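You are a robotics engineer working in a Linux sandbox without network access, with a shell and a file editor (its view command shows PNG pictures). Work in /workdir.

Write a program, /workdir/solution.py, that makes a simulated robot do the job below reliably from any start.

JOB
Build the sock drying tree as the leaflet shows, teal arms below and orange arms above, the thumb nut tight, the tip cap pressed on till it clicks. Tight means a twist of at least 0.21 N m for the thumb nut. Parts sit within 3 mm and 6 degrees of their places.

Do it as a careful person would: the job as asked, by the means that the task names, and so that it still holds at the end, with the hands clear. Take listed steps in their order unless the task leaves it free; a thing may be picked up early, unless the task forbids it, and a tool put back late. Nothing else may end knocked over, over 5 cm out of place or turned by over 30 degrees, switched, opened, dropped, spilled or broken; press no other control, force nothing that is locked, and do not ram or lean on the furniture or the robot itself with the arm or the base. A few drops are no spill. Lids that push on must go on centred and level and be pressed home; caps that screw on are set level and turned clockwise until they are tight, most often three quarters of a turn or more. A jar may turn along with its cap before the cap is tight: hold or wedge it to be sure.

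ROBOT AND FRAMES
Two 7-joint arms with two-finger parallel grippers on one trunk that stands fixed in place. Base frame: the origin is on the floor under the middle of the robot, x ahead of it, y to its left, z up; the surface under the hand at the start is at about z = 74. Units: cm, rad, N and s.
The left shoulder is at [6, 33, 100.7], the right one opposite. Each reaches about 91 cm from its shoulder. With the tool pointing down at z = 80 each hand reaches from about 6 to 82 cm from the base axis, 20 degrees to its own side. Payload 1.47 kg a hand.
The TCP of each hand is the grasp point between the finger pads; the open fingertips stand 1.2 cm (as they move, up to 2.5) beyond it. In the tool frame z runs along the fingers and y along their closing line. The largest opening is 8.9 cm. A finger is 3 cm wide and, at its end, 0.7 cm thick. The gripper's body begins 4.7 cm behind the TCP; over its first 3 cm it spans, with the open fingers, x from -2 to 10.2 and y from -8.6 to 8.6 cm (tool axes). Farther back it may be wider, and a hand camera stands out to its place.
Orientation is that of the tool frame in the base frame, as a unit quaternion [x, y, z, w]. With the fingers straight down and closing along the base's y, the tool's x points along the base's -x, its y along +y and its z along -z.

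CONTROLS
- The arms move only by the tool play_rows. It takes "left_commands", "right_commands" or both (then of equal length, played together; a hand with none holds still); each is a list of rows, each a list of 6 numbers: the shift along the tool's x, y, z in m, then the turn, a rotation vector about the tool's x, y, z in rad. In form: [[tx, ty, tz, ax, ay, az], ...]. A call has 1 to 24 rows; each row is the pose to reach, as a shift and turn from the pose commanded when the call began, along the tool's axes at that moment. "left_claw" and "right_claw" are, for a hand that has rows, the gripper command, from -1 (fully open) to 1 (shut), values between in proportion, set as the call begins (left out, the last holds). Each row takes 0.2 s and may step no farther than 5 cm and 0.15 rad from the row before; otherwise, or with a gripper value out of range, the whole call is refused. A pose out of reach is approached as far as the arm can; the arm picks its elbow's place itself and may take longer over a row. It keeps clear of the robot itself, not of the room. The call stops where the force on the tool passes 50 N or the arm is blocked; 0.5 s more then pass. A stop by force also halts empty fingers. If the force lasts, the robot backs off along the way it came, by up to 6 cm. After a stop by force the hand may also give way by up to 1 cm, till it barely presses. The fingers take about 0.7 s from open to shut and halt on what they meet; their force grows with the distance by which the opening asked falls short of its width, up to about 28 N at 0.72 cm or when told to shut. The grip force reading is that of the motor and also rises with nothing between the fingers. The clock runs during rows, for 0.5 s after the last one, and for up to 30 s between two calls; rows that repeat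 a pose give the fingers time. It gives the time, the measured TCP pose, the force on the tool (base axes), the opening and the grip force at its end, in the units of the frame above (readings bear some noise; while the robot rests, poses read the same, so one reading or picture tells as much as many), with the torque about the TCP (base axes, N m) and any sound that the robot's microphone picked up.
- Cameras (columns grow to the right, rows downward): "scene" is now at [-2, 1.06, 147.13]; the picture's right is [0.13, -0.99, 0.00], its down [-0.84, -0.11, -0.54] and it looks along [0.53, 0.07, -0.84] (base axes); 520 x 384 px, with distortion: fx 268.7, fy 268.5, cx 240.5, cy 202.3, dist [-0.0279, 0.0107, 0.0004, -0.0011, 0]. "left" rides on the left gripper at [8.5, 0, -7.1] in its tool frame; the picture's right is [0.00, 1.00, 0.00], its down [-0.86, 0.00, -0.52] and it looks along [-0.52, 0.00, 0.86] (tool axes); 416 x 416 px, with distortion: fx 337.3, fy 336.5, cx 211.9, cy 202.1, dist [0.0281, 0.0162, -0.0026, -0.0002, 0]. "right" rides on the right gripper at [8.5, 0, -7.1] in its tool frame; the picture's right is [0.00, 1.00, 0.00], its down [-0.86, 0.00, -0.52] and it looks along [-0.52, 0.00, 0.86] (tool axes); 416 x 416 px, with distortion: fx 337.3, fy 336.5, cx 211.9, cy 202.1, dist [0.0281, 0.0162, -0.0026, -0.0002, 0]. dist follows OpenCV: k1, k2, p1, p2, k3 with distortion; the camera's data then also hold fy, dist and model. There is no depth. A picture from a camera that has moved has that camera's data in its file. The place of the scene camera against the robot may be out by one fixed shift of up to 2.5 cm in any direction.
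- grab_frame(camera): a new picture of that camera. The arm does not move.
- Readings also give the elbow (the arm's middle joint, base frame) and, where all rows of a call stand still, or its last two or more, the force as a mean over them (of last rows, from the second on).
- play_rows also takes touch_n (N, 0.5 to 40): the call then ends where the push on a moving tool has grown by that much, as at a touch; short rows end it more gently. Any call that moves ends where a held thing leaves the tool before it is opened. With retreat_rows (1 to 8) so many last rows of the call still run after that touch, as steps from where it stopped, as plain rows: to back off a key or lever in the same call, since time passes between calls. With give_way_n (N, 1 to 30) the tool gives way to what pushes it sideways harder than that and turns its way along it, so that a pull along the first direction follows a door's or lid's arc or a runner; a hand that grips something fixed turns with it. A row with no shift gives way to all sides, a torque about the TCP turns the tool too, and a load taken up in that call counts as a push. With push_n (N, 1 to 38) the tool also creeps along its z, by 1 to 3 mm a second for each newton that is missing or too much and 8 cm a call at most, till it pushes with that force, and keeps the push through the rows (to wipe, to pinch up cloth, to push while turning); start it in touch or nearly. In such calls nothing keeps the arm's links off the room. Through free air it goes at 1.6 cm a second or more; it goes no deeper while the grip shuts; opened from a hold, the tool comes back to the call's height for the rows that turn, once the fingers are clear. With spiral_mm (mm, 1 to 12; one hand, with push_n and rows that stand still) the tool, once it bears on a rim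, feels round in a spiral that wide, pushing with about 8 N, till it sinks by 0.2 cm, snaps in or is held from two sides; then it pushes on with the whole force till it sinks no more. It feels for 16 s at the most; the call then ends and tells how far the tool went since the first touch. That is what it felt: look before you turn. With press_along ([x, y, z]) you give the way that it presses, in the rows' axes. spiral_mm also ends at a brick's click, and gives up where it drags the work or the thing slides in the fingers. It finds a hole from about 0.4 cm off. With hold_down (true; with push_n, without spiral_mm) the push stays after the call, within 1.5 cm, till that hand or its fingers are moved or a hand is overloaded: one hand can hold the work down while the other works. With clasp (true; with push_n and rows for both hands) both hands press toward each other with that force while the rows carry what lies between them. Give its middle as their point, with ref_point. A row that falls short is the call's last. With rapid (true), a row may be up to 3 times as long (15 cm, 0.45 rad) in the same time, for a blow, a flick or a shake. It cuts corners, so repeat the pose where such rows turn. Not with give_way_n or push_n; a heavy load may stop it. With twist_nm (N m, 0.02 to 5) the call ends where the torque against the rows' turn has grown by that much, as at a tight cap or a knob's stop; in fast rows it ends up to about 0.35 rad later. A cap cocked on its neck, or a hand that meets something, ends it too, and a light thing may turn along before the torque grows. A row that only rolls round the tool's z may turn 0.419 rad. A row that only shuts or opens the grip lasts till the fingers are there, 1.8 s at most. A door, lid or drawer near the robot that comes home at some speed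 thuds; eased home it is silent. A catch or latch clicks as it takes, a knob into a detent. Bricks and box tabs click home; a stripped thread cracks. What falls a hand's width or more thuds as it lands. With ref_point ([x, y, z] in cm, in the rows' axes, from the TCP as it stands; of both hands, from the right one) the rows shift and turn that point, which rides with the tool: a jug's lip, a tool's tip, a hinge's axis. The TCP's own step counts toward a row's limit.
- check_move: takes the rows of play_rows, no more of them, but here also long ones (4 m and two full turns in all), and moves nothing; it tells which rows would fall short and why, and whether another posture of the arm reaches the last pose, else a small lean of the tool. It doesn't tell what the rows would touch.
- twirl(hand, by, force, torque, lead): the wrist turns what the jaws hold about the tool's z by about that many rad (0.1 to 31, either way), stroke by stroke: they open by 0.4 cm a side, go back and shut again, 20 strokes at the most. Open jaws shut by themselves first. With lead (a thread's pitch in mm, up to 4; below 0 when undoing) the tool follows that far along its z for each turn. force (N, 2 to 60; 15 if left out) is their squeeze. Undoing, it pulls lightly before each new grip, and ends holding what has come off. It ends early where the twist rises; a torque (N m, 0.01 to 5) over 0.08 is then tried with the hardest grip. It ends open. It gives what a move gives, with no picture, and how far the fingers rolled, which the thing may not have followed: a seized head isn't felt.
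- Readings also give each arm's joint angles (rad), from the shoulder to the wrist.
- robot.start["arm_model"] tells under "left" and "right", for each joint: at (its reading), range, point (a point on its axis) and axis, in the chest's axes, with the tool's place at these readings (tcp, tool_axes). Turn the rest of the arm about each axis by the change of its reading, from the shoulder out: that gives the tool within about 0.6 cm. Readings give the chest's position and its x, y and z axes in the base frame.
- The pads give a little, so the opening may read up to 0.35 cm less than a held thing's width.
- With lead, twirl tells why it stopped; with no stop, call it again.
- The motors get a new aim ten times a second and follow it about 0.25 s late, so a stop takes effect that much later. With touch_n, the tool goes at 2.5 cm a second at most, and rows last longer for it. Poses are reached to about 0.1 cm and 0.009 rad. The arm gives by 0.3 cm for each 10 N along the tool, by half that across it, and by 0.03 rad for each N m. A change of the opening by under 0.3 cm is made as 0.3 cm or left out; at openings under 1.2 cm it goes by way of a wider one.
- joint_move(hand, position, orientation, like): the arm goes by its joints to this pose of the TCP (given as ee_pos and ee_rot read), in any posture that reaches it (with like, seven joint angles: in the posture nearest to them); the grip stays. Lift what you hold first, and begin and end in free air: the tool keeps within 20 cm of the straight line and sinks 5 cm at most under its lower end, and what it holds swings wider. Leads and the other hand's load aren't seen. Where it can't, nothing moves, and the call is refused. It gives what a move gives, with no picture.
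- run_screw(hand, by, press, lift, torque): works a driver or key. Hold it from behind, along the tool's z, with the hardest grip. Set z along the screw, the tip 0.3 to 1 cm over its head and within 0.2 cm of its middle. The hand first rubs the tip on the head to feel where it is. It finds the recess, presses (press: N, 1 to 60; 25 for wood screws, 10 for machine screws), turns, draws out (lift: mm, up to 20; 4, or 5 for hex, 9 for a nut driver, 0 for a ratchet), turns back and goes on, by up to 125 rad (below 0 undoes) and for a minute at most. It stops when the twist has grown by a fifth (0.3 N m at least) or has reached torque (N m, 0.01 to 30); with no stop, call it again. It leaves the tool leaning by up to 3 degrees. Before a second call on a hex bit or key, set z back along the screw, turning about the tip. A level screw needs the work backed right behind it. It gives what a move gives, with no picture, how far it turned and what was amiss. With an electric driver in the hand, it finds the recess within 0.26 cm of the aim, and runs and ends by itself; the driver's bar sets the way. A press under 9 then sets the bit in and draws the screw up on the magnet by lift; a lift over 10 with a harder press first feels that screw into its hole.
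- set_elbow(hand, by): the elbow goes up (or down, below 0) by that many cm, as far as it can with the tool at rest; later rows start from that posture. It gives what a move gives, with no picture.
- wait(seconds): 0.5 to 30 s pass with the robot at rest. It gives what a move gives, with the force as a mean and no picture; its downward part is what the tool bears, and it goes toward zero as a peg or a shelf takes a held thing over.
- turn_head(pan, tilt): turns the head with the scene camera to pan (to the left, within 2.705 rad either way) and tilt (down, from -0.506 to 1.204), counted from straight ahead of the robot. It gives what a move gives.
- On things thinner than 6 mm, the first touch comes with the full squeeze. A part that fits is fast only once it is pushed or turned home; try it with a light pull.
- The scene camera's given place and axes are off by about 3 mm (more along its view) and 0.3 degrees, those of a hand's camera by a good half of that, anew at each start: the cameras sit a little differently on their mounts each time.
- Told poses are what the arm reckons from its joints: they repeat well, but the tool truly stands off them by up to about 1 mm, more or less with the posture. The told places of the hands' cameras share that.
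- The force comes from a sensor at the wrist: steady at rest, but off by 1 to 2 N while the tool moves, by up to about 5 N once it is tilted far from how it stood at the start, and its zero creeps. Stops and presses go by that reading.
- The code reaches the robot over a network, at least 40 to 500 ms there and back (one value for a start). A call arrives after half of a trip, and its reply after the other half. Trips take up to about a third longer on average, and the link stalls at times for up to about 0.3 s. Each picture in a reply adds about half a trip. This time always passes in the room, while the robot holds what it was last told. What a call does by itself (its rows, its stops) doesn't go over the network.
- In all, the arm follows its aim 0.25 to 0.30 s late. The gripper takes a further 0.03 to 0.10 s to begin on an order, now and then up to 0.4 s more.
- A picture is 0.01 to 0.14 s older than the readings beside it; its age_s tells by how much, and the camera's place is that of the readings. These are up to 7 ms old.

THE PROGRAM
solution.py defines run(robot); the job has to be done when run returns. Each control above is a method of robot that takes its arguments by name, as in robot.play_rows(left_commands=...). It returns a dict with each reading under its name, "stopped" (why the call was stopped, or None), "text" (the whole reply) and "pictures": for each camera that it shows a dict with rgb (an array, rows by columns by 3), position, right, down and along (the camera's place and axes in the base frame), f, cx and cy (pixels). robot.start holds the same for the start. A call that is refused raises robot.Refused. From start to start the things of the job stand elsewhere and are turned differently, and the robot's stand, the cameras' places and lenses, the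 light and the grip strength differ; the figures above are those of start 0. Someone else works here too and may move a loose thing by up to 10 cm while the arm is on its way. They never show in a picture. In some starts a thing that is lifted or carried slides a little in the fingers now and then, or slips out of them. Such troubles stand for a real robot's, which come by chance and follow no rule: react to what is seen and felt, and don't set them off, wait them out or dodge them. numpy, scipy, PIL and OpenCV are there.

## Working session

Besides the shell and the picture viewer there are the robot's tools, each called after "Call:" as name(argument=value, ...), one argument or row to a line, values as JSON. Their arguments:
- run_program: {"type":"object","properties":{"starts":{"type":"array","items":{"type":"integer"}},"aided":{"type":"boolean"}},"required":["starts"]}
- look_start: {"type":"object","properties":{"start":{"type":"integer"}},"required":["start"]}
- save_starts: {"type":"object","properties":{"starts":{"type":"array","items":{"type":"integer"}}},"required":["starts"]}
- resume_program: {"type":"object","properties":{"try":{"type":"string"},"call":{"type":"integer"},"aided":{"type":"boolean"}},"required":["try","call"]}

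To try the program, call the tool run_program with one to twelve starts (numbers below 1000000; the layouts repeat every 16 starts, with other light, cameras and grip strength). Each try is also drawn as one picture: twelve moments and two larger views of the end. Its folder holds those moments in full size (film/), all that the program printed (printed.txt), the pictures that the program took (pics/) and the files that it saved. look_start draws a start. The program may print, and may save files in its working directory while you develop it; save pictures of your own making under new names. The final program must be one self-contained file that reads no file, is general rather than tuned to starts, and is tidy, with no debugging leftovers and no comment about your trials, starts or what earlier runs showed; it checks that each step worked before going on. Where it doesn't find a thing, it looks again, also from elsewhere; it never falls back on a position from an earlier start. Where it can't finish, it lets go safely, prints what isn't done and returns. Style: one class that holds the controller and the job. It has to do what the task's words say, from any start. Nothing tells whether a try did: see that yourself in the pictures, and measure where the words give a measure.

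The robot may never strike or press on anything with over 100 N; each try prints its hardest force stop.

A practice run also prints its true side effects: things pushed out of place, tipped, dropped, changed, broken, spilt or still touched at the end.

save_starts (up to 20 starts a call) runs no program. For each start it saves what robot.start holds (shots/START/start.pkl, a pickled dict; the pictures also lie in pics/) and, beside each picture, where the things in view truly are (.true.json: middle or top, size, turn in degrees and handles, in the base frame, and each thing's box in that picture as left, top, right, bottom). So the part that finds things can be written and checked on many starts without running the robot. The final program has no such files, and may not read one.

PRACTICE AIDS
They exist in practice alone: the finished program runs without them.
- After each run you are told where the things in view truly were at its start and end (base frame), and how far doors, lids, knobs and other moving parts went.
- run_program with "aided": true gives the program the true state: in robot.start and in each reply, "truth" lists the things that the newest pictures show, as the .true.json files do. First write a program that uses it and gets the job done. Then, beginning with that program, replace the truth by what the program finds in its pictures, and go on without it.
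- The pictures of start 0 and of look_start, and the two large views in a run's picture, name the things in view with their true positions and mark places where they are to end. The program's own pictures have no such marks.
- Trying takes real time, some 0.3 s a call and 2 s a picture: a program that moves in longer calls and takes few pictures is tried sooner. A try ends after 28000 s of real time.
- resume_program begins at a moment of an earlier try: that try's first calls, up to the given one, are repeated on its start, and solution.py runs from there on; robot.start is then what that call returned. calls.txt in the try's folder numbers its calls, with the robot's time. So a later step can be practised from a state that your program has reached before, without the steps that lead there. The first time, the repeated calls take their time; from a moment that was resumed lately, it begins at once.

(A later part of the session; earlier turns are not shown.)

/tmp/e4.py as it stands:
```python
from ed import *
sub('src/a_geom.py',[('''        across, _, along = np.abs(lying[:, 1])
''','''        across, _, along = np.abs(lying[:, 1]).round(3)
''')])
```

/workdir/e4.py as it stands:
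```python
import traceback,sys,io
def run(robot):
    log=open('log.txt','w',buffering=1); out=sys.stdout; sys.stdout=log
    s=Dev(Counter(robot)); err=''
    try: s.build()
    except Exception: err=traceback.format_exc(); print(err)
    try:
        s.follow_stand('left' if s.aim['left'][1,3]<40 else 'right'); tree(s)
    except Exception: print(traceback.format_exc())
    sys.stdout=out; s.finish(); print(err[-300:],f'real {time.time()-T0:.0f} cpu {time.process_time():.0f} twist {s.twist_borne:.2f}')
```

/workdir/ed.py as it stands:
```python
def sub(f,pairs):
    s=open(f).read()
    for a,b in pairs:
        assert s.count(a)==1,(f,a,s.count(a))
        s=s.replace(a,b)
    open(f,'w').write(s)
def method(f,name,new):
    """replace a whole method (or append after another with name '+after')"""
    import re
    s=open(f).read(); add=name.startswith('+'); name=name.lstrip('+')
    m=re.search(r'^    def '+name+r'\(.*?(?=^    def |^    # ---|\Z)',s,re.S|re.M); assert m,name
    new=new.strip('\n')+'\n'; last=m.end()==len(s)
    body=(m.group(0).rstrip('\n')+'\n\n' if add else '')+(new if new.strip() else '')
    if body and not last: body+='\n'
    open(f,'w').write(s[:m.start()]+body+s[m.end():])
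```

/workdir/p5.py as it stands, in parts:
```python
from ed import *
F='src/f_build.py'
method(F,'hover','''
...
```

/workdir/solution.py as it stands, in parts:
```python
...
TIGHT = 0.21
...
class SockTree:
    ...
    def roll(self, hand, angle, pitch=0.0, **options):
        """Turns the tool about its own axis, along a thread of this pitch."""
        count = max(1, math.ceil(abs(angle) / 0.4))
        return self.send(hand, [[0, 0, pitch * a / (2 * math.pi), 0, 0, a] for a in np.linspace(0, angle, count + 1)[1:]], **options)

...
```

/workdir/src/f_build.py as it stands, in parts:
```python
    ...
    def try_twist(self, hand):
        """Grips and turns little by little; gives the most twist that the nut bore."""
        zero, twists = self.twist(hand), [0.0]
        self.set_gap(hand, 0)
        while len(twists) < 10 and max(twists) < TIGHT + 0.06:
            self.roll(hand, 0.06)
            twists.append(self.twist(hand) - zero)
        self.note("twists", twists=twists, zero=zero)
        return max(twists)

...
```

```bash
cd /workdir; for r in 26 88 83 86 91 96 89; do echo "--- $r"; grep "turned why\|twists\|foot turned" runs/046_start$r/log.txt | cut -c1-200 | tail -7; done; grep -n "twist_nm" runs/046_start26/calls.txt | tail -3 | cut -c1-250; grep -n "stroke" runs/046_start26/log.txt | tail -3
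```

```text
--- 26
 1841/220 foot turned=0.01 heading=-0.00 sides=[-0.12 0.01 -0.12 0.01 0.04 0.1 0.01 0.08]
 1868/223 foot turned=0.01 heading=-0.00 sides=[-0.11 0.01 -0.11 -0 0.19 0.25 0.21 0.27]
 2273/236 foot turned=-0.08 heading=-0.08 sides=[-0.12 -0.02 -0.11 -0.01 0.01 0.11 0.04 0.1]
 2307/236 turned why=eft hand): the torque grew by the amount asked; the commanded pose is 
 2330/236 twists twists=[0 0.21 0.34] zero=0.01
 2348/239 foot turned=-1.14 heading=-1.23 sides=[-0.15 -0 -0.12 0.03 -0.06 0.12 0.02 0.15]
 2462/248 foot turned=0.19 heading=-1.23 sides=[-0.11 0.03 -0.09 0.04 0.03 0.14 0.05 0.11]
--- 88
 1859/324 foot turned=-0.29 heading=-0.00 sides=[-0.07 -0.06 -0.13 -0.04 0.02 -0.08 -0.05 -0.05]
 1892/327 foot turned=0.21 heading=-0.00 sides=[-0.07 -0.01 -0.11 -0 0.24 0.21 0.21 0.26]
 2336/352 foot turned=-0.33 heading=-0.33 sides=[0 -0.1 -0.1 -0.02 -0.1 0.09 -0.05 0.06]
 2376/352 turned why=ight hand): the torque grew by the amount asked; the commanded pose is
 2403/352 twists twists=[0 0.24 0.24 0.34] zero=0.02
 2416/355 foot turned=-0.37 heading=-0.70 sides=[0.01 -0.1 -0.09 -0.03 -0.22 -0.06 -0.14 -0.08]
 2486/368 foot turned=0.19 heading=-0.70 sides=[0.01 -0.05 -0.04 -0.03 -0.23 -0 -0.13 -0.05]
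--- 83
 2646/291 foot turned=0.30 heading=-0.09 sides=[0.06 0.03 0.19 -0.07 0.01 -0.13 0.05 -0.09]
 2673/294 foot turned=-0.33 heading=-0.09 sides=[-0.01 -0.01 0.03 -0.13 -0.02 -0.16 0 -0.23]
 2698/297 foot turned=0.35 heading=-0.09 sides=[0.05 0.02 0.08 -0.08 0.02 -0.12 0.05 0.02]
 2724/298 turned why=ft hand): the torque grew by the amount asked; the commanded pose is n
 2739/298 twists twists=[0 0.32] zero=-0.03
 2755/300 foot turned=-0.12 heading=-0.21 sides=[0.05 0.02 0.04 -0.04 0.02 -0.18 0 0.02]
 2837/312 foot turned=0.01 heading=-0.21 sides=[0.03 0.04 0.06 -0.05 0.04 -0.13 0.01 -0.07]
--- 86
 1707/229 foot turned=0.24 heading=-0.00 sides=[0.03 0.06 0.05 -0 -0.01 -0.06 0.04 -0.03]
 1734/233 foot turned=0.01 heading=-0.00 sides=[0.03 0.06 0.06 0.01 0.17 0.09 0.18 0.12]
 2154/253 foot turned=-0.30 heading=-0.30 sides=[0.01 0.1 0.07 -0.01 0.02 -0.06 0.08 -0.06]
 2189/254 turned why=ght hand): the torque grew by the amount asked; the commanded pose is 
 2212/254 twists twists=[0 0.24 0.31] zero=0.02
 2226/256 foot turned=-0.06 heading=-0.36 sides=[0.03 0.11 0.06 -0.01 0.04 0.01 0.03 -0.07]
 2339/268 foot turned=0.03 heading=-0.36 sides=[0.03 0.11 0.06 0 0.04 -0 0.03 -0.06]
--- 91
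 1274/149 foot turned=0.20 heading=0.00 sides=[0 -0.04 -0.05 -0.06 0.03 0.06 -0.03 0.1]
 1306/153 foot turned=-0.22 heading=0.00 sides=[-0.08 -0.05 -0.08 -0.09 0.18 0.21 0.24 0.17]
 1764/177 foot turned=0.18 heading=0.18 sides=[-0.08 -0.08 -0.07 -0.09 0.03 0.03 0.04 0.04]
 1783/177 turned why=ght hand): the torque grew by the amount asked; the commanded pose is 
 1798/177 twists twists=[0 0.29] zero=-0.02
 1815/181 foot turned=-0.07 heading=0.11 sides=[-0.03 -0.09 -0.06 -0.1 0.03 0.03 -0.02 0.1]
 1879/191 foot turned=-0.20 heading=0.11 sides=[-0.14 -0.12 -0.09 -0.09 0.06 -0.02 0.02 0.01]
--- 96
 1294/187 foot turned=0.00 heading=-0.00 sides=[-0.06 -0.06 -0.1 -0 0.05 0.04 0.09 0.01]
 1326/190 foot turned=-0.01 heading=-0.00 sides=[-0.08 -0.03 -0.09 -0.03 0.18 0.2 0.23 0.19]
 1706/208 foot turned=-0.06 heading=-0.07 sides=[-0.1 0.01 -0.11 -0.02 0.09 -0.03 0.07 0.02]
 1730/209 turned why=ft hand): the torque grew by the amount asked; the commanded pose is n
 1746/209 twists twists=[0 0.25 0.28] zero=0.02
 1767/212 foot turned=0.02 heading=-0.05 sides=[-0.09 -0.04 -0.11 -0.02 0.07 -0.05 0.01 0.05]
 1831/224 foot turned=-0.00 heading=-0.05 sides=[-0.11 -0.03 -0.12 -0.01 0.08 -0.07 0.02 0.04]
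--- 89
 1462/190 foot turned=-0.03 heading=-0.00 sides=[-0.03 -0.04 0.02 -0.03 -0.12 -0.02 -0.05 -0.12]
 1499/193 foot turned=0.20 heading=-0.00 sides=[-0 -0.01 0.05 -0.07 0.13 0.18 0.17 0.18]
 1846/207 foot turned=-0.04 heading=-0.04 sides=[-0.04 -0.01 0.05 -0.06 -0.01 0.08 0.11 0.05]
 1875/208 turned why=ft hand): the torque grew by the amount asked; the commanded pose is n
 1891/208 twists twists=[0 0.3] zero=-0.01
 1907/210 foot turned=-0.06 heading=-0.10 sides=[-0.03 -0.01 0.05 -0.08 -0.02 0.11 0.09 -0]
 1976/220 foot turned=-0.11 heading=-0.10 sides=[-0.04 -0.05 0.03 -0.01 -0 0.12 0.1 0]
235: 2177/233 stroke left=0.19 twist=0.00 force=[0.1 -0.9 0.3] why=None
236: 2219/233 stroke left=0.08 twist=0.00 force=[0.2 -0.3 0.6] why=None
237: 2257/233 stroke left=0.01 twist=-0.08 force=[0.9 -0.5 0.2] why=ft hand): the torque grew by the amount asked; the commanded pose is n
```

```bash
cd /workdir; sed -n '783,825p' runs/046_start26/calls.txt | cut -c1-160; grep -h "twists" runs/04[136]*/log.txt | cut -d' ' -f4- | tr '\n' ';'
```

```text
783 1661.8 s play_rows
784 1663.5 s play_rows
785 1667.0 s play_rows
786 1668.7 s play_rows
787 1672.1 s play_rows
788 1673.8 s play_rows
789 1677.2 s play_rows
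790 1679.1 s play_rows
791 1683.3 s play_rows
792 1685.3 s play_rows
793 1688.9 s play_rows
794 1690.8 s play_rows
795 1693.6 s play_rows
796 1695.2 s play_rows
797 1696.5 s play_rows
798 1698.3 s play_rows
799 1698.6 s grab_frame
800 1699.3 s check_move
801 1704.0 s play_rows
802 1704.2 s grab_frame
803 1704.7 s check_move
804 1708.4 s play_rows
805 1708.7 s grab_frame
806 1713.3 s play_rows
807 1713.6 s check_move
808 1715.8 s play_rows
809 1717.1 s play_rows
810 1718.7 s play_rows
811 1720.6 s play_rows
812 1724.2 s play_rows
813 1725.8 s play_rows
814 1727.4 s play_rows
815 1728.5 s play_rows
816 1729.5 s play_rows
817 1731.2 s play_rows
818 1732.6 s play_rows
819 1734.5 s play_rows
820 1734.8 s check_move
821 1740.0 s play_rows
822 1741.5 s play_rows
823 1741.8 s grab_frame
824 1742.2 s check_move
825 1745.9 s play_rows
twists=[0 0.25 0.29] zero=0.01;twists=[0 0.24 0.17 0.15 0.08 0 0.24 0.27] zero=0.04;twists=[0 0.25 0.26 0.26 0.32] zero=0.03;twists=[0 0.03 0.01 0.03 0.04 0.03 0.02 0.01 0.04 0.03] zero=-0.02;twists=[0 0.02 0.03 0.01 0.03 0.01 0.03 0.01 0.01 0.03] zero=-0.02;twists=[0 0.01 0.03 0.02 0.02 0.02 0.02 0.04 0.03 0.04] zero=-0.02;twists=[0 0.02 0.01 0.03 0.01 0.02 0.02 0.03 0.03 0.02] zero=-0.02;twists=[0 0.01 0.01 0.02 0.02 0.02 0.02 0.02 0.04 0.02] zero=-0.01;twists=[0 0.03 0.03 0.02 0.02 0.02 0.04 0.03 0.02 0.03] zero=-0.02;twists=[0 0.01 0.01 0.01 0.02 0.01 0.03 0.01 0.01 0.02] zero=-0.01;twists=[0 0.26 0.26 0.29] zero=-0.01;twists=[0 0.25 0.24 0.24 0.28] zero=-0.03;twists=[0 0.28] zero=0.00;twists=[0 0.27] zero=0.03;twists=[0 0.3] zero=-0.01;twists=[0 0.26 0.24 0.28] zero=-0.02;twists=[0 0.3] zero=-0.03;twists=[0 0.27] zero=0.03;twists=[0 0.26 0.29] zero=-0.01;twists=[0 0.23 0.26 0.29] zero=-0.01;twists=[0 0.3] zero=0.00;twists=[0 0.24 0.28] zero=0.02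;twists=[0 0.26 0.26 0.32] zero=-0.01;twists=[0 0.2 0.24 0.32] zero=-0.02;twists=[0 0.28] zero=0.00;twists=[0 0.25 0.26 0.29] zero=0.03;twists=[0 0.25 0.29] zero=0.00;twists=[0 0.28] zero=-0.01;twists=[0 0.24 0.23 0.27 0.37] zero=0.02;twists=[0 0.26 0.3] zero=-0.02;twists=[0 0.26 0.25 0.29] zero=0.01;twists=[0 0.21 0.34] zero=0.01;twists=[0 0.3] zero=-0.02;twists=[0 0.32] zero=-0.03;twists=[0 0.24 0.31] zero=0.02;twists=[0 0.19 0.29] zero=0.01;twists=[0 0.24 0.24 0.34] zero=0.02;twists=[0 0.3] zero=-0.01;twists=[0 0.29] zero=-0.02;twists=[0 0.29] zero=-0.02;twists=[0 0.26 0.3] zero=0.02;twists=[0 0.25 0.28] zero=0.02;
```

```bash
cd /workdir; cat > /tmp/p.py <<'E'
from ed import *
sub('src/f_build.py',[
('''        while len(twists) < 10 and max(twists) < TIGHT + 0.06:
            self.roll(hand, 0.06)''','''        while len(twists) < 16 and max(twists) < TIGHT + 0.045:
            self.roll(hand, 0.03 if twists[-1] > TIGHT - 0.05 else 0.055)'''),
])
E
PYTHONPATH=. python3 /tmp/p.py; python3 mk.py; python3 -m pyflakes solution.py 2>&1 | head; grep -n "note\|print(" solution.py
```

```text
2062 lines, longest 163
python3.13: No module named pyflakes
2053:        print("Not done: " + ", ".join(undone) if undone else "The tree is built.")
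2061:        print(f"Stopped: {trouble}")
```

Call:
run_program(
  starts=[100,101,102,103,104,105,106,107,108,109,110,111],
)

```text
start 100: the program ran to its end; ended at 1554 s after 779 calls; force stops 0; side effects: none; picture: runs/047_start100/film.png
truly, at the start (base frame, cm): long spacer middle [66.2, -7.1, 77.7], turned -31.0 degrees; teal hub middle [47.1, 37.5, 75.9], turned -82.0 degrees; teal clip arm middle [37.3, 23.3, 77.5], turned 90.0 degrees; teal clip arm middle [41.8, 23.3, 77.5], turned 90.0 degrees; teal clip arm middle [46.3, 23.3, 77.5], turned 90.0 degrees; teal clip arm middle [50.8, 23.3, 77.5], turned 90.0 degrees; lock disc middle [59.3, 22.7, 76.3], turned -90.0 degrees; short spacer middle [66.9, 0.4, 76.5], turned -127.0 degrees; orange hub middle [55.8, -36.2, 76.0], turned -149.0 degrees; orange clip arm middle [37.3, -25.3, 77.5], turned -90.0 degrees; orange clip arm middle [41.8, -25.3, 77.5], turned -90.0 degrees; orange clip arm middle [46.3, -25.3, 77.5], turned -90.0 degrees; orange clip arm middle [50.8, -25.3, 77.5], turned -90.0 degrees; lock disc middle [59.3, -26.3, 76.3], turned -90.0 degrees; thumb nut middle [35.2, -3.5, 75.9], turned -6.0 degrees; yellow tip cap middle [35.0, 5.0, 76.2], turned 171.0 degrees
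truly, at the end (base frame, cm): long spacer middle [49.8, -1.7, 81.9], turned 107.0 degrees; teal hub middle [49.8, -1.8, 86.5], turned 90.0 degrees; teal clip arm middle [41.7, -1.7, 86.4], turned 180.0 degrees; teal clip arm middle [49.8, 6.3, 86.4], turned 90.0 degrees; teal clip arm middle [49.8, -9.8, 86.4], turned -90.0 degrees; teal clip arm middle [57.9, -1.8, 86.4], turned 0.0 degrees; lock disc middle [49.9, -1.8, 88.5], turned -65.0 degrees; short spacer middle [49.7, -1.8, 91.3], turned 35.0 degrees; orange hub middle [49.8, -1.8, 94.6], turned 0.0 degrees; orange clip arm middle [45.2, 2.9, 94.5], turned 135.0 degrees; orange clip arm middle [54.4, -6.5, 94.5], turned -45.0 degrees; orange clip arm middle [45.1, -6.4, 94.5], turned -135.0 degrees; orange clip arm middle [54.5, 2.9, 94.5], turned 45.0 degrees; lock disc middle [49.8, -1.7, 96.6], turned -99.0 degrees; thumb nut middle [49.8, -1.8, 97.6], turned 118.0 degrees; yellow tip cap middle [49.8, -1.8, 99.7], turned -114.0 degrees
The tree is built.

start 101: the program ran to its end; ended at 864 s after 426 calls; force stops 0; side effects: none; picture: runs/047_start101/film.png
truly, at the start (base frame, cm): long spacer middle [62.4, 14.0, 78.9], turned -177.0 degrees; teal hub middle [60.6, 36.2, 76.0], turned 23.0 degrees; teal clip arm middle [37.3, 23.3, 77.5], turned 90.0 degrees; teal clip arm middle [47.8, 39.0, 76.6], turned 72.0 degrees; teal clip arm middle [46.3, 23.3, 77.5], turned 90.0 degrees; teal clip arm middle [50.8, 23.3, 77.5], turned 90.0 degrees; lock disc middle [59.3, 22.7, 76.3], turned -90.0 degrees; short spacer middle [68.7, 4.9, 75.4], turned 96.0 degrees; orange hub middle [60.5, -43.5, 75.4], turned 175.0 degrees; orange clip arm middle [37.3, -25.3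, 77.5], turned -90.0 degrees; orange clip arm middle [46.7, -36.2, 76.9], turned -87.0 degrees; orange clip arm middle [46.7, -21.2, 77.2], turned -74.0 degrees; orange clip arm middle [52.0, -31.2, 77.4], turned -75.0 degrees; lock disc middle [59.3, -26.3, 76.3], turned -90.0 degrees; thumb nut middle [35.5, 7.3, 75.9], turned 17.0 degrees; yellow tip cap middle [37.3, -6.6, 76.2], turned 69.0 degrees
truly, at the end (base frame, cm): long spacer middle [49.8, -1.8, 81.9], turned 111.0 degrees; teal hub middle [59.8, 33.2, 76.0], turned -135.0 degrees; teal clip arm middle [37.3, 23.3, 77.5], turned 90.0 degrees; teal clip arm middle [47.8, 39.0, 76.6], turned 72.0 degrees; teal clip arm middle [46.3, 23.3, 77.5], turned 90.0 degrees; teal clip arm middle [50.8, 23.3, 77.5], turned 90.0 degrees; lock disc middle [59.3, 22.7, 76.3], turned -90.0 degrees; short spacer middle [68.7, 4.9, 75.4], turned 96.0 degrees; orange hub middle [60.5, -43.5, 75.4], turned 175.0 degrees; orange clip arm middle [37.3, -25.3, 77.5], turned -90.0 degrees; orange clip arm middle [46.7, -36.2, 76.9], turned -87.0 degrees; orange clip arm middle [46.7, -21.1, 77.2], turned -74.0 degrees; orange clip arm middle [52.0, -31.2, 77.4], turned -75.0 degrees; lock disc middle [59.3, -26.3, 76.3], turned -90.0 degrees; thumb nut middle [35.5, 7.3, 75.9], turned 17.0 degrees; yellow tip cap middle [37.3, -6.6, 76.2], turned 69.0 degrees
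Stopped: the teal hub could not be fitted
Not done: teal hub, teal arm, teal arm, teal arm, teal arm, lock disc, short spacer, orange hub, orange arm, orange arm, orange arm, orange arm, lock disc, thumb nut, tip cap, tightening the thumb nut

start 102: the program ran to its end; ended at 1488 s after 798 calls; force stops 0; side effects: none; picture: runs/047_start102/film.png
truly, at the start (base frame, cm): long spacer middle [53.4, 20.9, 78.9], turned 151.0 degrees; teal hub middle [49.6, 40.0, 76.0], turned -93.0 degrees; teal clip arm middle [26.7, 34.0, 77.6], turned -80.0 degrees; teal clip arm middle [37.6, 37.8, 76.9], turned -179.0 degrees; teal clip arm middle [36.3, 28.3, 77.5], turned 90.0 degrees; teal clip arm middle [40.8, 28.3, 77.5], turned 90.0 degrees; lock disc middle [49.3, 27.7, 76.3], turned -90.0 degrees; short spacer middle [58.2, 0.3, 75.4], turned 96.0 degrees; orange hub middle [54.9, -35.6, 75.7], turned -124.0 degrees; orange clip arm middle [27.3, -20.3, 77.5], turned -90.0 degrees; orange clip arm middle [31.8, -20.3, 77.5], turned -90.0 degrees; orange clip arm middle [27.6, -31.1, 76.9], turned -150.0 degrees; orange clip arm middle [44.6, -18.5, 76.9], turned -89.0 degrees; lock disc middle [49.3, -21.3, 76.3], turned -90.0 degrees; thumb nut middle [26.8, 8.4, 75.9], turned 153.0 degrees; yellow tip cap middle [21.5, 22.2, 75.0], turned -107.0 degrees
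truly, at the end (base frame, cm): long spacer middle [39.9, 3.1, 81.9], turned -104.0 degrees; teal hub middle [39.8, 3.1, 86.5], turned 0.0 degrees; teal clip arm middle [31.7, 3.1, 86.4], turned -180.0 degrees; teal clip arm middle [39.8, -4.9, 86.4], turned -90.0 degrees; teal clip arm middle [39.7, 11.2, 86.4], turned 90.0 degrees; lock disc middle [39.8, 3.2, 88.5], turned 0.0 degrees; short spacer middle [39.8, 3.1, 91.3], turned -167.0 degrees; orange hub middle [39.8, 3.2, 94.6], turned -90.0 degrees; orange clip arm middle [44.5, 7.8, 94.5], turned 45.0 degrees; orange clip arm middle [44.4, -1.5, 94.5], turned -45.0 degrees; orange clip arm middle [35.1, 7.8, 94.5], turned 135.0 degrees; orange clip arm middle [35.1, -1.5, 94.5], turned -135.0 degrees; lock disc middle [39.8, 3.2, 96.6], turned -25.0 degrees; thumb nut middle [39.8, 3.1, 97.6], turned -41.0 degrees; yellow tip cap middle [39.8, 3.1, 99.7], turned 115.0 degrees
The tree is built.

start 103: the program ran to its end; ended at 1122 s after 571 calls; force stops 0; side effects: none; picture: runs/047_start103/film.png
truly, at the start (base frame, cm): long spacer middle [60.6, 29.0, 77.7], turned -81.0 degrees; teal hub middle [50.5, 49.5, 75.5], turned 93.0 degrees; teal clip arm middle [62.1, 44.0, 75.1], turned 48.0 degrees; teal clip arm middle [36.8, 33.3, 77.5], turned 90.0 degrees; teal clip arm middle [41.3, 33.3, 77.5], turned 90.0 degrees; teal clip arm middle [45.8, 33.3, 77.5], turned 90.0 degrees; lock disc middle [54.3, 32.7, 76.3], turned -90.0 degrees; short spacer middle [58.2, 5.3, 77.7], turned -159.0 degrees; orange hub middle [61.1, -32.6, 74.8], turned -77.0 degrees; orange clip arm middle [36.7, -17.3, 77.5], turned 70.0 degrees; orange clip arm middle [44.4, -28.8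, 76.9], turned 74.0 degrees; orange clip arm middle [60.9, -13.4, 75.7], turned -101.0 degrees; orange clip arm middle [57.4, -25.8, 76.9], turned 180.0 degrees; lock disc middle [54.3, -16.3, 76.3], turned -90.0 degrees; thumb nut middle [28.0, 34.0, 75.5], turned 132.0 degrees; yellow tip cap middle [30.3, 8.9, 76.2], turned -51.0 degrees
truly, at the end (base frame, cm): long spacer middle [44.8, 8.3, 81.9], turned 15.0 degrees; teal hub middle [44.8, 8.2, 86.6], turned 180.0 degrees; teal clip arm middle [51.2, 44.5, 75.7], turned -3.0 degrees; teal clip arm middle [44.8, 0.2, 86.2], turned -90.0 degrees; teal clip arm middle [44.8, 16.2, 86.3], turned 90.0 degrees; teal clip arm middle [52.8, 8.2, 85.9], turned 0.0 degrees; lock disc middle [46.7, 33.4, 75.5], turned -45.0 degrees; short spacer middle [32.7, -6.8, 77.7], turned -69.0 degrees; orange hub middle [61.1, -32.6, 74.8], turned -77.0 degrees; orange clip arm middle [36.7, -17.3, 77.5], turned 70.0 degrees; orange clip arm middle [44.4, -28.8, 76.9], turned 74.0 degrees; orange clip arm middle [60.9, -13.4, 75.7], turned -101.0 degrees; orange clip arm middle [57.4, -25.8, 76.9], turned 180.0 degrees; lock disc middle [54.3, -16.3, 76.3], turned -90.0 degrees; thumb nut middle [28.0, 34.0, 75.5], turned 132.0 degrees; yellow tip cap middle [32.6, 23.3, 76.2], turned -5.0 degrees
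Stopped: the teal arm could not be fitted
Not done: teal arm, lock disc, short spacer, orange hub, orange arm, orange arm, orange arm, orange arm, lock disc, thumb nut, tip cap, tightening the thumb nut

start 104: the program ran to its end; ended at 1555 s after 812 calls; force stops 0; side effects: none; picture: runs/047_start104/film.png
truly, at the start (base frame, cm): long spacer middle [56.0, 19.1, 77.7], turned 140.0 degrees; teal hub middle [49.3, 36.7, 76.0], turned -90.0 degrees; teal clip arm middle [55.8, 30.2, 75.7], turned -102.0 degrees; teal clip arm middle [31.8, 28.3, 77.5], turned 90.0 degrees; teal clip arm middle [37.5, 47.1, 74.5], turned -169.0 degrees; teal clip arm middle [53.6, 45.0, 75.7], turned -162.0 degrees; lock disc middle [49.3, 27.7, 76.3], turned -90.0 degrees; short spacer middle [57.1, -6.4, 75.4], turned 97.0 degrees; orange hub middle [56.2, -33.4, 75.5], turned 119.0 degrees; orange clip arm middle [27.1, -21.4, 77.5], turned 89.0 degrees; orange clip arm middle [31.8, -20.3, 77.5], turned -90.0 degrees; orange clip arm middle [38.7, -33.3, 76.9], turned 157.0 degrees; orange clip arm middle [35.2, -21.8, 77.5], turned 77.0 degrees; lock disc middle [49.3, -21.3, 76.3], turned -90.0 degrees; thumb nut middle [30.3, 18.6, 75.9], turned -17.0 degrees; yellow tip cap middle [24.2, -11.8, 76.2], turned -123.0 degrees
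truly, at the end (base frame, cm): long spacer middle [39.8, 3.3, 81.9], turned -128.0 degrees; teal hub middle [39.8, 3.3, 86.5], turned 0.0 degrees; teal clip arm middle [39.7, -4.8, 86.4], turned -90.0 degrees; teal clip arm middle [31.7, 3.2, 86.4], turned -180.0 degrees; teal clip arm middle [47.8, 3.2, 86.4], turned 0.0 degrees; teal clip arm middle [39.7, 11.3, 86.4], turned 90.0 degrees; lock disc middle [39.8, 3.3, 88.5], turned -1.0 degrees; short spacer middle [39.7, 3.3, 91.3], turned -173.0 degrees; orange hub middle [39.8, 3.3, 94.6], turned -179.0 degrees; orange clip arm middle [35.0, 7.9, 94.5], turned 136.0 degrees; orange clip arm middle [35.2, -1.5, 94.5], turned -134.0 degrees; orange clip arm middle [44.3, 8.0, 94.5], turned 46.0 degrees; orange clip arm middle [44.5, -1.3, 94.5], turned -44.0 degrees; lock disc middle [39.8, 3.3, 96.6], turned -25.0 degrees; thumb nut middle [39.7, 3.2, 97.6], turned 141.0 degrees; yellow tip cap middle [39.8, 3.2, 99.7], turned -108.0 degrees
The tree is built.

start 105: the program ran to its end; ended at 1704 s after 847 calls; force stops 0; side effects: none; picture: runs/047_start105/film.png
truly, at the start (base frame, cm): long spacer middle [67.3, -9.2, 77.7], turned 179.0 degrees; teal hub middle [59.5, 40.4, 76.0], turned -5.0 degrees; teal clip arm middle [37.8, 28.2, 77.5], turned 111.0 degrees; teal clip arm middle [47.7, 41.1, 76.9], turned 148.0 degrees; teal clip arm middle [65.4, 43.7, 75.7], turned 90.0 degrees; teal clip arm middle [50.8, 28.3, 77.5], turned 90.0 degrees; lock disc middle [59.3, 27.7, 76.3], turned -90.0 degrees; short spacer middle [62.9, 11.9, 77.7], turned -99.0 degrees; orange hub middle [61.4, -28.5, 76.0], turned 8.0 degrees; orange clip arm middle [37.3, -20.4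, 77.5], turned -90.0 degrees; orange clip arm middle [41.8, -20.4, 77.5], turned -90.0 degrees; orange clip arm middle [48.6, -28.0, 76.9], turned 170.0 degrees; orange clip arm middle [60.8, -39.7, 75.7], turned 4.0 degrees; lock disc middle [59.3, -21.3, 76.3], turned -90.0 degrees; thumb nut middle [35.6, -1.1, 75.9], turned 120.0 degrees; yellow tip cap middle [40.7, -11.1, 76.2], turned -76.0 degrees
truly, at the end (base frame, cm): long spacer middle [49.8, 3.3, 81.9], turned -47.0 degrees; teal hub middle [49.8, 3.3, 86.5], turned 90.0 degrees; teal clip arm middle [49.8, -4.8, 86.4], turned -90.0 degrees; teal clip arm middle [49.8, 11.3, 86.5], turned 90.0 degrees; teal clip arm middle [41.7, 3.2, 86.4], turned -180.0 degrees; teal clip arm middle [57.9, 3.2, 86.4], turned -1.0 degrees; lock disc middle [49.9, 3.3, 96.6], turned -101.0 degrees; short spacer middle [49.8, 3.2, 91.3], turned 118.0 degrees; orange hub middle [49.8, 3.2, 94.6], turned 180.0 degrees; orange clip arm middle [54.4, -1.5, 94.5], turned -46.0 degrees; orange clip arm middle [45.2, -1.4, 94.5], turned -135.0 degrees; orange clip arm middle [45.2, 7.9, 94.5], turned 134.0 degrees; orange clip arm middle [54.5, 7.8, 94.5], turned 44.0 degrees; lock disc middle [49.7, 3.2, 88.5], turned 59.0 degrees; thumb nut middle [49.8, 3.2, 97.6], turned 147.0 degrees; yellow tip cap middle [49.8, 3.2, 99.7], turned 43.0 degrees
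The tree is built.

start 106: the program ran to its end; ended at 1604 s after 902 calls; force stops 0; side effects: none; picture: runs/047_start106/film.png
truly, at the start (base frame, cm): long spacer middle [55.4, 20.9, 77.7], turned 79.0 degrees; teal hub middle [38.8, 41.3, 76.0], turned 80.0 degrees; teal clip arm middle [27.3, 28.3, 77.5], turned 90.0 degrees; teal clip arm middle [31.8, 28.3, 77.5], turned 90.0 degrees; teal clip arm middle [52.2, 39.3, 76.9], turned 99.0 degrees; teal clip arm middle [40.8, 28.3, 77.5], turned 90.0 degrees; lock disc middle [49.3, 27.7, 76.3], turned -90.0 degrees; short spacer middle [57.0, -2.0, 75.4], turned 88.0 degrees; orange hub middle [45.0, -37.5, 75.6], turned 171.0 degrees; orange clip arm middle [36.5, -19.8, 77.5], turned -96.0 degrees; orange clip arm middle [56.5, -28.8, 75.7], turned -106.0 degrees; orange clip arm middle [36.0, -35.3, 76.8], turned -130.0 degrees; orange clip arm middle [27.3, -21.2, 77.5], turned 93.0 degrees; lock disc middle [49.3, -21.3, 76.3], turned -90.0 degrees; thumb nut middle [23.0, 0.0, 75.4], turned 146.0 degrees; yellow tip cap middle [28.4, 10.5, 76.2], turned -122.0 degrees
truly, at the end (base frame, cm): long spacer middle [39.8, 3.3, 81.9], turned 176.0 degrees; teal hub middle [39.8, 3.2, 86.5], turned 89.0 degrees; teal clip arm middle [31.7, 3.3, 86.4], turned 179.0 degrees; teal clip arm middle [39.9, 11.3, 86.4], turned 89.0 degrees; teal clip arm middle [39.7, -4.9, 86.4], turned -91.0 degrees; teal clip arm middle [47.9, 3.1, 86.4], turned -1.0 degrees; lock disc middle [39.8, 3.2, 88.5], turned -3.0 degrees; short spacer middle [39.8, 3.2, 91.3], turned 134.0 degrees; orange hub middle [39.8, 3.2, 94.6], turned -90.0 degrees; orange clip arm middle [44.4,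 7.9, 94.5], turned 45.0 degrees; orange clip arm middle [35.2, -1.5, 94.5], turned -135.0 degrees; orange clip arm middle [44.5, -1.4, 94.5], turned -45.0 degrees; orange clip arm middle [35.1, 7.8, 94.5], turned 135.0 degrees; lock disc middle [39.8, 3.2, 96.6], turned -24.0 degrees; thumb nut middle [39.8, 3.2, 97.6], turned 47.0 degrees; yellow tip cap middle [39.8, 3.2, 99.7], turned -123.0 degrees
The tree is built.

start 107: the program ran to its end; ended at 1427 s after 722 calls; force stops 0; side effects: none; picture: runs/047_start107/film.png
truly, at the start (base frame, cm): long spacer middle [62.2, 20.0, 78.9], turned -2.0 degrees; teal hub middle [64.7, 44.2, 75.7], turned 24.0 degrees; teal clip arm middle [37.3, 33.3, 77.5], turned 90.0 degrees; teal clip arm middle [59.1, 51.1, 75.7], turned -10.0 degrees; teal clip arm middle [43.1, 46.1, 76.9], turned -161.0 degrees; teal clip arm middle [50.8, 33.3, 77.5], turned 90.0 degrees; lock disc middle [59.3, 32.7, 76.3], turned -90.0 degrees; short spacer middle [67.1, -5.3, 75.4], turned -90.0 degrees; orange hub middle [64.2, -26.4, 75.9], turned 12.0 degrees; orange clip arm middle [57.1, -33.2, 75.7], turned 164.0 degrees; orange clip arm middle [41.8, -15.4, 77.5], turned -90.0 degrees; orange clip arm middle [46.3, -15.4, 77.5], turned -90.0 degrees; orange clip arm middle [45.5, -23.4, 76.9], turned 14.0 degrees; lock disc middle [59.3, -16.3, 76.3], turned -90.0 degrees; thumb nut middle [37.5, -5.8, 75.9], turned 1.0 degrees; yellow tip cap middle [35.3, 9.6, 76.2], turned 80.0 degrees
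truly, at the end (base frame, cm): long spacer middle [49.9, 8.2, 81.9], turned 98.0 degrees; teal hub middle [49.8, 8.2, 86.5], turned 0.0 degrees; teal clip arm middle [49.8, 16.3, 86.4], turned 90.0 degrees; teal clip arm middle [49.8, 0.1, 86.4], turned -90.0 degrees; teal clip arm middle [41.7, 8.2, 86.4], turned 180.0 degrees; teal clip arm middle [57.9, 8.2, 86.4], turned 0.0 degrees; lock disc middle [49.9, 8.2, 88.5], turned 14.0 degrees; short spacer middle [49.8, 8.1, 91.3], turned -106.0 degrees; orange hub middle [49.8, 8.2, 94.6], turned 1.0 degrees; orange clip arm middle [45.1, 12.8, 94.5], turned 136.0 degrees; orange clip arm middle [54.5, 3.6, 94.5], turned -44.0 degrees; orange clip arm middle [45.2, 3.5, 94.5], turned -134.0 degrees; orange clip arm middle [54.4, 12.9, 94.5], turned 46.0 degrees; lock disc middle [49.8, 8.1, 96.6], turned -115.0 degrees; thumb nut middle [49.8, 8.2, 97.6], turned 157.0 degrees; yellow tip cap middle [49.8, 8.2, 99.7], turned 118.0 degrees
The tree is built.

start 108: the program ran to its end; ended at 1833 s after 857 calls; force stops 0; side effects: none; picture: runs/047_start108/film.png
truly, at the start (base frame, cm): long spacer middle [60.7, 22.3, 77.7], turned -52.0 degrees; teal hub middle [60.6, 47.3, 75.5], turned 26.0 degrees; teal clip arm middle [31.3, 38.3, 77.5], turned -87.0 degrees; teal clip arm middle [36.8, 33.3, 77.5], turned 90.0 degrees; teal clip arm middle [41.3, 33.3, 77.5], turned 90.0 degrees; teal clip arm middle [46.0, 43.3, 76.9], turned -164.0 degrees; lock disc middle [54.3, 32.7, 76.3], turned -90.0 degrees; short spacer middle [57.5, -5.9, 77.7], turned 103.0 degrees; orange hub middle [44.9, -28.2, 76.0], turned -130.0 degrees; orange clip arm middle [36.6, -28.4, 76.9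], turned 107.0 degrees; orange clip arm middle [31.7, -22.7, 77.3], turned -91.0 degrees; orange clip arm middle [48.0, -18.4, 75.7], turned -90.0 degrees; orange clip arm middle [61.9, -25.6, 75.7], turned -41.0 degrees; lock disc middle [54.3, -16.3, 76.3], turned -90.0 degrees; thumb nut middle [47.5, -7.0, 75.9], turned -60.0 degrees; yellow tip cap middle [39.6, -5.3, 76.2], turned 161.0 degrees
truly, at the end (base frame, cm): long spacer middle [44.9, 8.2, 81.9], turned 47.0 degrees; teal hub middle [44.8, 8.2, 86.5], turned 0.0 degrees; teal clip arm middle [36.7, 8.3, 86.4], turned 179.0 degrees; teal clip arm middle [44.8, 16.3, 86.4], turned 90.0 degrees; teal clip arm middle [52.9, 8.2, 86.4], turned 1.0 degrees; teal clip arm middle [44.8, 0.1, 86.4], turned -90.0 degrees; lock disc middle [44.8, 8.1, 96.6], turned -108.0 degrees; short spacer middle [44.9, 8.1, 91.3], turned 41.0 degrees; orange hub middle [44.8, 8.2, 94.6], turned 90.0 degrees; orange clip arm middle [40.2, 3.5, 94.5], turned -135.0 degrees; orange clip arm middle [49.4, 12.9, 94.5], turned 45.0 degrees; orange clip arm middle [40.2, 12.8, 94.5], turned 135.0 degrees; orange clip arm middle [49.4, 3.5, 94.5], turned -47.0 degrees; lock disc middle [44.8, 8.3, 88.5], turned -106.0 degrees; thumb nut middle [44.8, 8.2, 97.6], turned 146.0 degrees; yellow tip cap middle [44.8, 8.2, 99.7], turned 153.0 degrees
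The tree is built.

start 109: the program ran to its end; ended at 1896 s after 1046 calls; force stops 0; side effects: none; picture: runs/047_start109/film.png
truly, at the start (base frame, cm): long spacer middle [57.6, 4.6, 75.4], turned 91.0 degrees; teal hub middle [51.2, 33.0, 75.7], turned 129.0 degrees; teal clip arm middle [27.3, 18.3, 77.5], turned 90.0 degrees; teal clip arm middle [31.8, 18.3, 77.5], turned 90.0 degrees; teal clip arm middle [38.0, 27.9, 77.3], turned 89.0 degrees; teal clip arm middle [40.8, 18.3, 77.5], turned 90.0 degrees; lock disc middle [49.3, 17.7, 76.3], turned -90.0 degrees; short spacer middle [57.8, -4.0, 75.4], turned -94.0 degrees; orange hub middle [56.7, -42.3, 75.4], turned 100.0 degrees; orange clip arm middle [45.4, -48.7, 75.7], turned -133.0 degrees; orange clip arm middle [26.9, -30.3, 77.5], turned -68.0 degrees; orange clip arm middle [31.5, -38.2, 76.9], turned -176.0 degrees; orange clip arm middle [40.3, -35.1, 77.5], turned 102.0 degrees; lock disc middle [49.3, -31.3, 76.3], turned -90.0 degrees; thumb nut middle [39.6, -19.2, 75.9], turned 64.0 degrees; yellow tip cap middle [44.7, -22.6, 76.2], turned -179.0 degrees
truly, at the end (base frame, cm): long spacer middle [39.7, -6.8, 81.9], turned 153.0 degrees; teal hub middle [39.7, -6.8, 86.5], turned 0.0 degrees; teal clip arm middle [31.6, -6.7, 86.4], turned 180.0 degrees; teal clip arm middle [47.7, -6.9, 86.4], turned -1.0 degrees; teal clip arm middle [39.5, -14.9, 86.4], turned -91.0 degrees; teal clip arm middle [39.7, 1.3, 86.4], turned 90.0 degrees; lock disc middle [39.8, -6.8, 96.6], turned -176.0 degrees; short spacer middle [39.7, -6.8, 91.3], turned 133.0 degrees; orange hub middle [39.7, -6.8, 94.6], turned 180.0 degrees; orange clip arm middle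 [44.4, -2.3, 94.5], turned 43.0 degrees; orange clip arm middle [44.2, -11.5, 94.5], turned -46.0 degrees; orange clip arm middle [35.1, -2.0, 94.5], turned 133.0 degrees; orange clip arm middle [34.9, -11.4, 94.5], turned -136.0 degrees; lock disc middle [39.8, -6.8, 88.5], turned 5.0 degrees; thumb nut middle [39.7, -6.8, 97.6], turned 113.0 degrees; yellow tip cap middle [39.7, -6.8, 99.7], turned -90.0 degrees
The tree is built.

start 110: the program ran to its end; ended at 1373 s after 746 calls; force stops 0; side effects: none; picture: runs/047_start110/film.png
truly, at the start (base frame, cm): long spacer middle [60.7, 11.2, 77.7], turned 154.0 degrees; teal hub middle [46.8, 49.4, 75.5], turned 173.0 degrees; teal clip arm middle [32.3, 33.3, 77.5], turned 90.0 degrees; teal clip arm middle [36.8, 33.3, 77.5], turned 90.0 degrees; teal clip arm middle [44.4, 37.1, 77.3], turned 133.0 degrees; teal clip arm middle [59.5, 49.7, 75.7], turned 97.0 degrees; lock disc middle [54.3, 32.7, 76.3], turned -90.0 degrees; short spacer middle [61.2, 3.5, 76.5], turned -137.0 degrees; orange hub middle [58.3, -30.1, 76.0], turned 70.0 degrees; orange clip arm middle [46.2, -31.6, 75.7], turned -13.0 degrees; orange clip arm middle [36.8, -15.3, 77.5], turned -90.0 degrees; orange clip arm middle [61.9, -13.5, 75.7], turned -94.0 degrees; orange clip arm middle [45.1, -16.6, 77.5], turned 80.0 degrees; lock disc middle [54.3, -16.3, 76.3], turned -90.0 degrees; thumb nut middle [35.6, 22.7, 75.9], turned 8.0 degrees; yellow tip cap middle [39.0, -3.5, 76.2], turned 37.0 degrees
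truly, at the end (base frame, cm): long spacer middle [44.7, 8.3, 81.9], turned -81.0 degrees; teal hub middle [44.8, 8.2, 86.5], turned -180.0 degrees; teal clip arm middle [44.8, 16.3, 86.4], turned 90.0 degrees; teal clip arm middle [52.9, 8.2, 86.4], turned 0.0 degrees; teal clip arm middle [44.7, 0.1, 86.5], turned -90.0 degrees; teal clip arm middle [36.7, 8.3, 86.4], turned 179.0 degrees; lock disc middle [44.8, 8.2, 96.6], turned 169.0 degrees; short spacer middle [44.7, 8.3, 91.3], turned 40.0 degrees; orange hub middle [44.8, 8.3, 94.6], turned -180.0 degrees; orange clip arm middle [40.1, 13.0, 94.5], turned 135.0 degrees; orange clip arm middle [49.3, 3.5, 94.5], turned -47.0 degrees; orange clip arm middle [49.4, 12.9, 94.5], turned 45.0 degrees; orange clip arm middle [40.1, 3.7, 94.5], turned -135.0 degrees; lock disc middle [44.8, 8.2, 88.5], turned -153.0 degrees; thumb nut middle [44.8, 8.3, 97.6], turned -96.0 degrees; yellow tip cap middle [44.8, 8.3, 99.7], turned 139.0 degrees
The tree is built.

start 111: the program ran to its end; ended at 1511 s after 842 calls; force stops 0; side effects: none; picture: runs/047_start111/film.png
truly, at the start (base frame, cm): long spacer middle [59.3, 26.9, 77.7], turned 41.0 degrees; teal hub middle [53.2, 31.3, 76.0], turned 0.0 degrees; teal clip arm middle [27.3, 23.3, 77.5], turned 90.0 degrees; teal clip arm middle [31.1, 32.3, 76.9], turned 5.0 degrees; teal clip arm middle [36.3, 23.3, 77.5], turned 90.0 degrees; teal clip arm middle [40.8, 23.3, 77.5], turned 90.0 degrees; lock disc middle [49.3, 22.7, 76.3], turned -90.0 degrees; short spacer middle [51.1, 1.0, 77.7], turned -177.0 degrees; orange hub middle [57.5, -33.5, 74.8], turned -97.0 degrees; orange clip arm middle [27.3, -25.3, 77.5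], turned -90.0 degrees; orange clip arm middle [40.2, -34.6, 76.9], turned -167.0 degrees; orange clip arm middle [47.1, -42.6, 75.7], turned -11.0 degrees; orange clip arm middle [40.8, -25.3, 77.5], turned -90.0 degrees; lock disc middle [49.3, -26.3, 76.3], turned -90.0 degrees; thumb nut middle [37.5, -16.6, 75.9], turned 23.0 degrees; yellow tip cap middle [24.9, 3.8, 76.2], turned -94.0 degrees
truly, at the end (base frame, cm): long spacer middle [39.8, -1.8, 81.9], turned 127.0 degrees; teal hub middle [39.8, -1.7, 86.5], turned 90.0 degrees; teal clip arm middle [31.7, -1.7, 86.4], turned 180.0 degrees; teal clip arm middle [39.8, -9.8, 86.4], turned -90.0 degrees; teal clip arm middle [39.8, 6.3, 86.4], turned 90.0 degrees; teal clip arm middle [47.9, -1.7, 86.4], turned 0.0 degrees; lock disc middle [39.9, -1.9, 88.5], turned 13.0 degrees; short spacer middle [39.8, -1.8, 91.3], turned 17.0 degrees; orange hub middle [39.8, -1.8, 94.6], turned -90.0 degrees; orange clip arm middle [44.5, -6.4, 94.5], turned -45.0 degrees; orange clip arm middle [35.2, -6.5, 94.5], turned -135.0 degrees; orange clip arm middle [35.1, 2.8, 94.5], turned 135.0 degrees; orange clip arm middle [44.4, 2.9, 94.5], turned 45.0 degrees; lock disc middle [39.8, -1.7, 96.6], turned -69.0 degrees; thumb nut middle [39.8, -1.8, 97.6], turned 74.0 degrees; yellow tip cap middle [39.8, -1.8, 99.7], turned -124.0 degrees
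The tree is built.
```

```bash
cd /workdir; cp solution.py final_047.py; python3 mk.py e4.py; ls runs/047_start101 runs/047_start101/pics | head -20
```

```text
runs/047_start101:
calls.txt
film
film.png
pics
printed.txt
solution.py

runs/047_start101/pics:
000_left.json
000_left.png
000_right.json
000_right.png
000_scene.json
000_scene.png
012_scene.json
012_scene.png
015_left.json
015_left.png
019_left.json
```

Call:
run_program(
  starts=[101,103],
  aided=true,
)

```text
start 101: the program ran to its end; ended at 822 s after 415 calls; force stops 0; side effects: none; picture: runs/048_start101/film.png
truly, at the start (base frame, cm): long spacer middle [62.4, 14.0, 78.9], turned -177.0 degrees; teal hub middle [60.6, 36.2, 76.0], turned 23.0 degrees; teal clip arm middle [37.3, 23.3, 77.5], turned 90.0 degrees; teal clip arm middle [47.8, 39.0, 76.6], turned 72.0 degrees; teal clip arm middle [46.3, 23.3, 77.5], turned 90.0 degrees; teal clip arm middle [50.8, 23.3, 77.5], turned 90.0 degrees; lock disc middle [59.3, 22.7, 76.3], turned -90.0 degrees; short spacer middle [68.7, 4.9, 75.4], turned 96.0 degrees; orange hub middle [60.5, -43.5, 75.4], turned 175.0 degrees; orange clip arm middle [37.3, -25.3, 77.5], turned -90.0 degrees; orange clip arm middle [46.7, -36.2, 76.9], turned -87.0 degrees; orange clip arm middle [46.7, -21.2, 77.2], turned -74.0 degrees; orange clip arm middle [52.0, -31.2, 77.4], turned -75.0 degrees; lock disc middle [59.3, -26.3, 76.3], turned -90.0 degrees; thumb nut middle [35.5, 7.3, 75.9], turned 17.0 degrees; yellow tip cap middle [37.3, -6.6, 76.2], turned 69.0 degrees
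truly, at the end (base frame, cm): long spacer middle [49.9, -1.8, 81.9], turned 104.0 degrees; teal hub middle [60.0, 33.2, 76.0], turned 0.0 degrees; teal clip arm middle [37.3, 23.3, 77.5], turned 90.0 degrees; teal clip arm middle [47.8, 39.0, 76.6], turned 72.0 degrees; teal clip arm middle [46.3, 23.3, 77.5], turned 90.0 degrees; teal clip arm middle [50.8, 23.3, 77.5], turned 90.0 degrees; lock disc middle [59.3, 22.7, 76.3], turned -90.0 degrees; short spacer middle [68.7, 4.9, 75.4], turned 96.0 degrees; orange hub middle [60.5, -43.5, 75.4], turned 175.0 degrees; orange clip arm middle [37.3, -25.3, 77.5], turned -90.0 degrees; orange clip arm middle [46.7, -36.2, 76.9], turned -87.0 degrees; orange clip arm middle [46.7, -21.1, 77.2], turned -74.0 degrees; orange clip arm middle [52.0, -31.2, 77.4], turned -75.0 degrees; lock disc middle [59.3, -26.3, 76.3], turned -90.0 degrees; thumb nut middle [35.5, 7.3, 75.9], turned 17.0 degrees; yellow tip cap middle [37.3, -6.6, 76.2], turned 69.0 degrees
Not done: teal hub, teal arm, teal arm, teal arm, teal arm, lock disc, short spacer, orange hub, orange arm, orange arm, orange arm, orange arm, lock disc, thumb nut, tip cap, tightening the thumb nut
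^^^^^^^^^
  File "solution.py", line 2133, in add
    p=SockTree.add(s,name); show(s,p); print(f'== {len(s.fitted())} t={s.reply["t"]} calls={s.robot.k}')
  File "solution.py", line 2030, in add
    raise RuntimeError(f"the {name} could not be fitted")
RuntimeError: the teal hub could not be fitted
 real 752 cpu 212 twist 0.00

start 103: the program ran to its end; ended at 1851 s after 924 calls; force stops 0; side effects: none; picture: runs/048_start103/film.png
truly, at the start (base frame, cm): long spacer middle [60.6, 29.0, 77.7], turned -81.0 degrees; teal hub middle [50.5, 49.5, 75.5], turned 93.0 degrees; teal clip arm middle [62.1, 44.0, 75.1], turned 48.0 degrees; teal clip arm middle [36.8, 33.3, 77.5], turned 90.0 degrees; teal clip arm middle [41.3, 33.3, 77.5], turned 90.0 degrees; teal clip arm middle [45.8, 33.3, 77.5], turned 90.0 degrees; lock disc middle [54.3, 32.7, 76.3], turned -90.0 degrees; short spacer middle [58.2, 5.3, 77.7], turned -159.0 degrees; orange hub middle [61.1, -32.6, 74.8], turned -77.0 degrees; orange clip arm middle [36.7, -17.3, 77.5], turned 70.0 degrees; orange clip arm middle [44.4, -28.8, 76.9], turned 74.0 degrees; orange clip arm middle [60.9, -13.4, 75.7], turned -101.0 degrees; orange clip arm middle [57.4, -25.8, 76.9], turned 180.0 degrees; lock disc middle [54.3, -16.3, 76.3], turned -90.0 degrees; thumb nut middle [28.0, 34.0, 75.5], turned 132.0 degrees; yellow tip cap middle [30.3, 8.9, 76.2], turned -51.0 degrees
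truly, at the end (base frame, cm): long spacer middle [44.8, 8.1, 81.9], turned 157.0 degrees; teal hub middle [44.7, 8.1, 86.5], turned 179.0 degrees; teal clip arm middle [52.8, 7.9, 86.4], turned -1.0 degrees; teal clip arm middle [36.6, 8.4, 86.4], turned 178.0 degrees; teal clip arm middle [44.5, 0.0, 86.4], turned -92.0 degrees; teal clip arm middle [44.9, 16.2, 86.4], turned 89.0 degrees; lock disc middle [44.7, 8.1, 96.6], turned -100.0 degrees; short spacer middle [44.8, 8.1, 91.3], turned -107.0 degrees; orange hub middle [44.7, 8.1, 94.6], turned -1.0 degrees; orange clip arm middle [49.2, 3.3, 94.5], turned -47.0 degrees; orange clip arm middle [49.4, 12.8, 94.5], turned 45.0 degrees; orange clip arm middle [40.0, 3.6, 94.5], turned -136.0 degrees; orange clip arm middle [40.2, 12.9, 94.5], turned 134.0 degrees; lock disc middle [44.7, 8.2, 88.5], turned -90.0 degrees; thumb nut middle [44.7, 8.1, 97.6], turned 8.0 degrees; yellow tip cap middle [44.7, 8.1, 99.7], turned 18.0 degrees
   slow travel False 32 [ 40. -42. 112.]
 2105/286 unstick hand=right joints=[0.85 0.08 -0.13 1.31 0.01 1.75 -2.02] at=[41.55 -1.48 118.57]
The tree is built.
 real 2109 cpu 286 twist 0.30
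```

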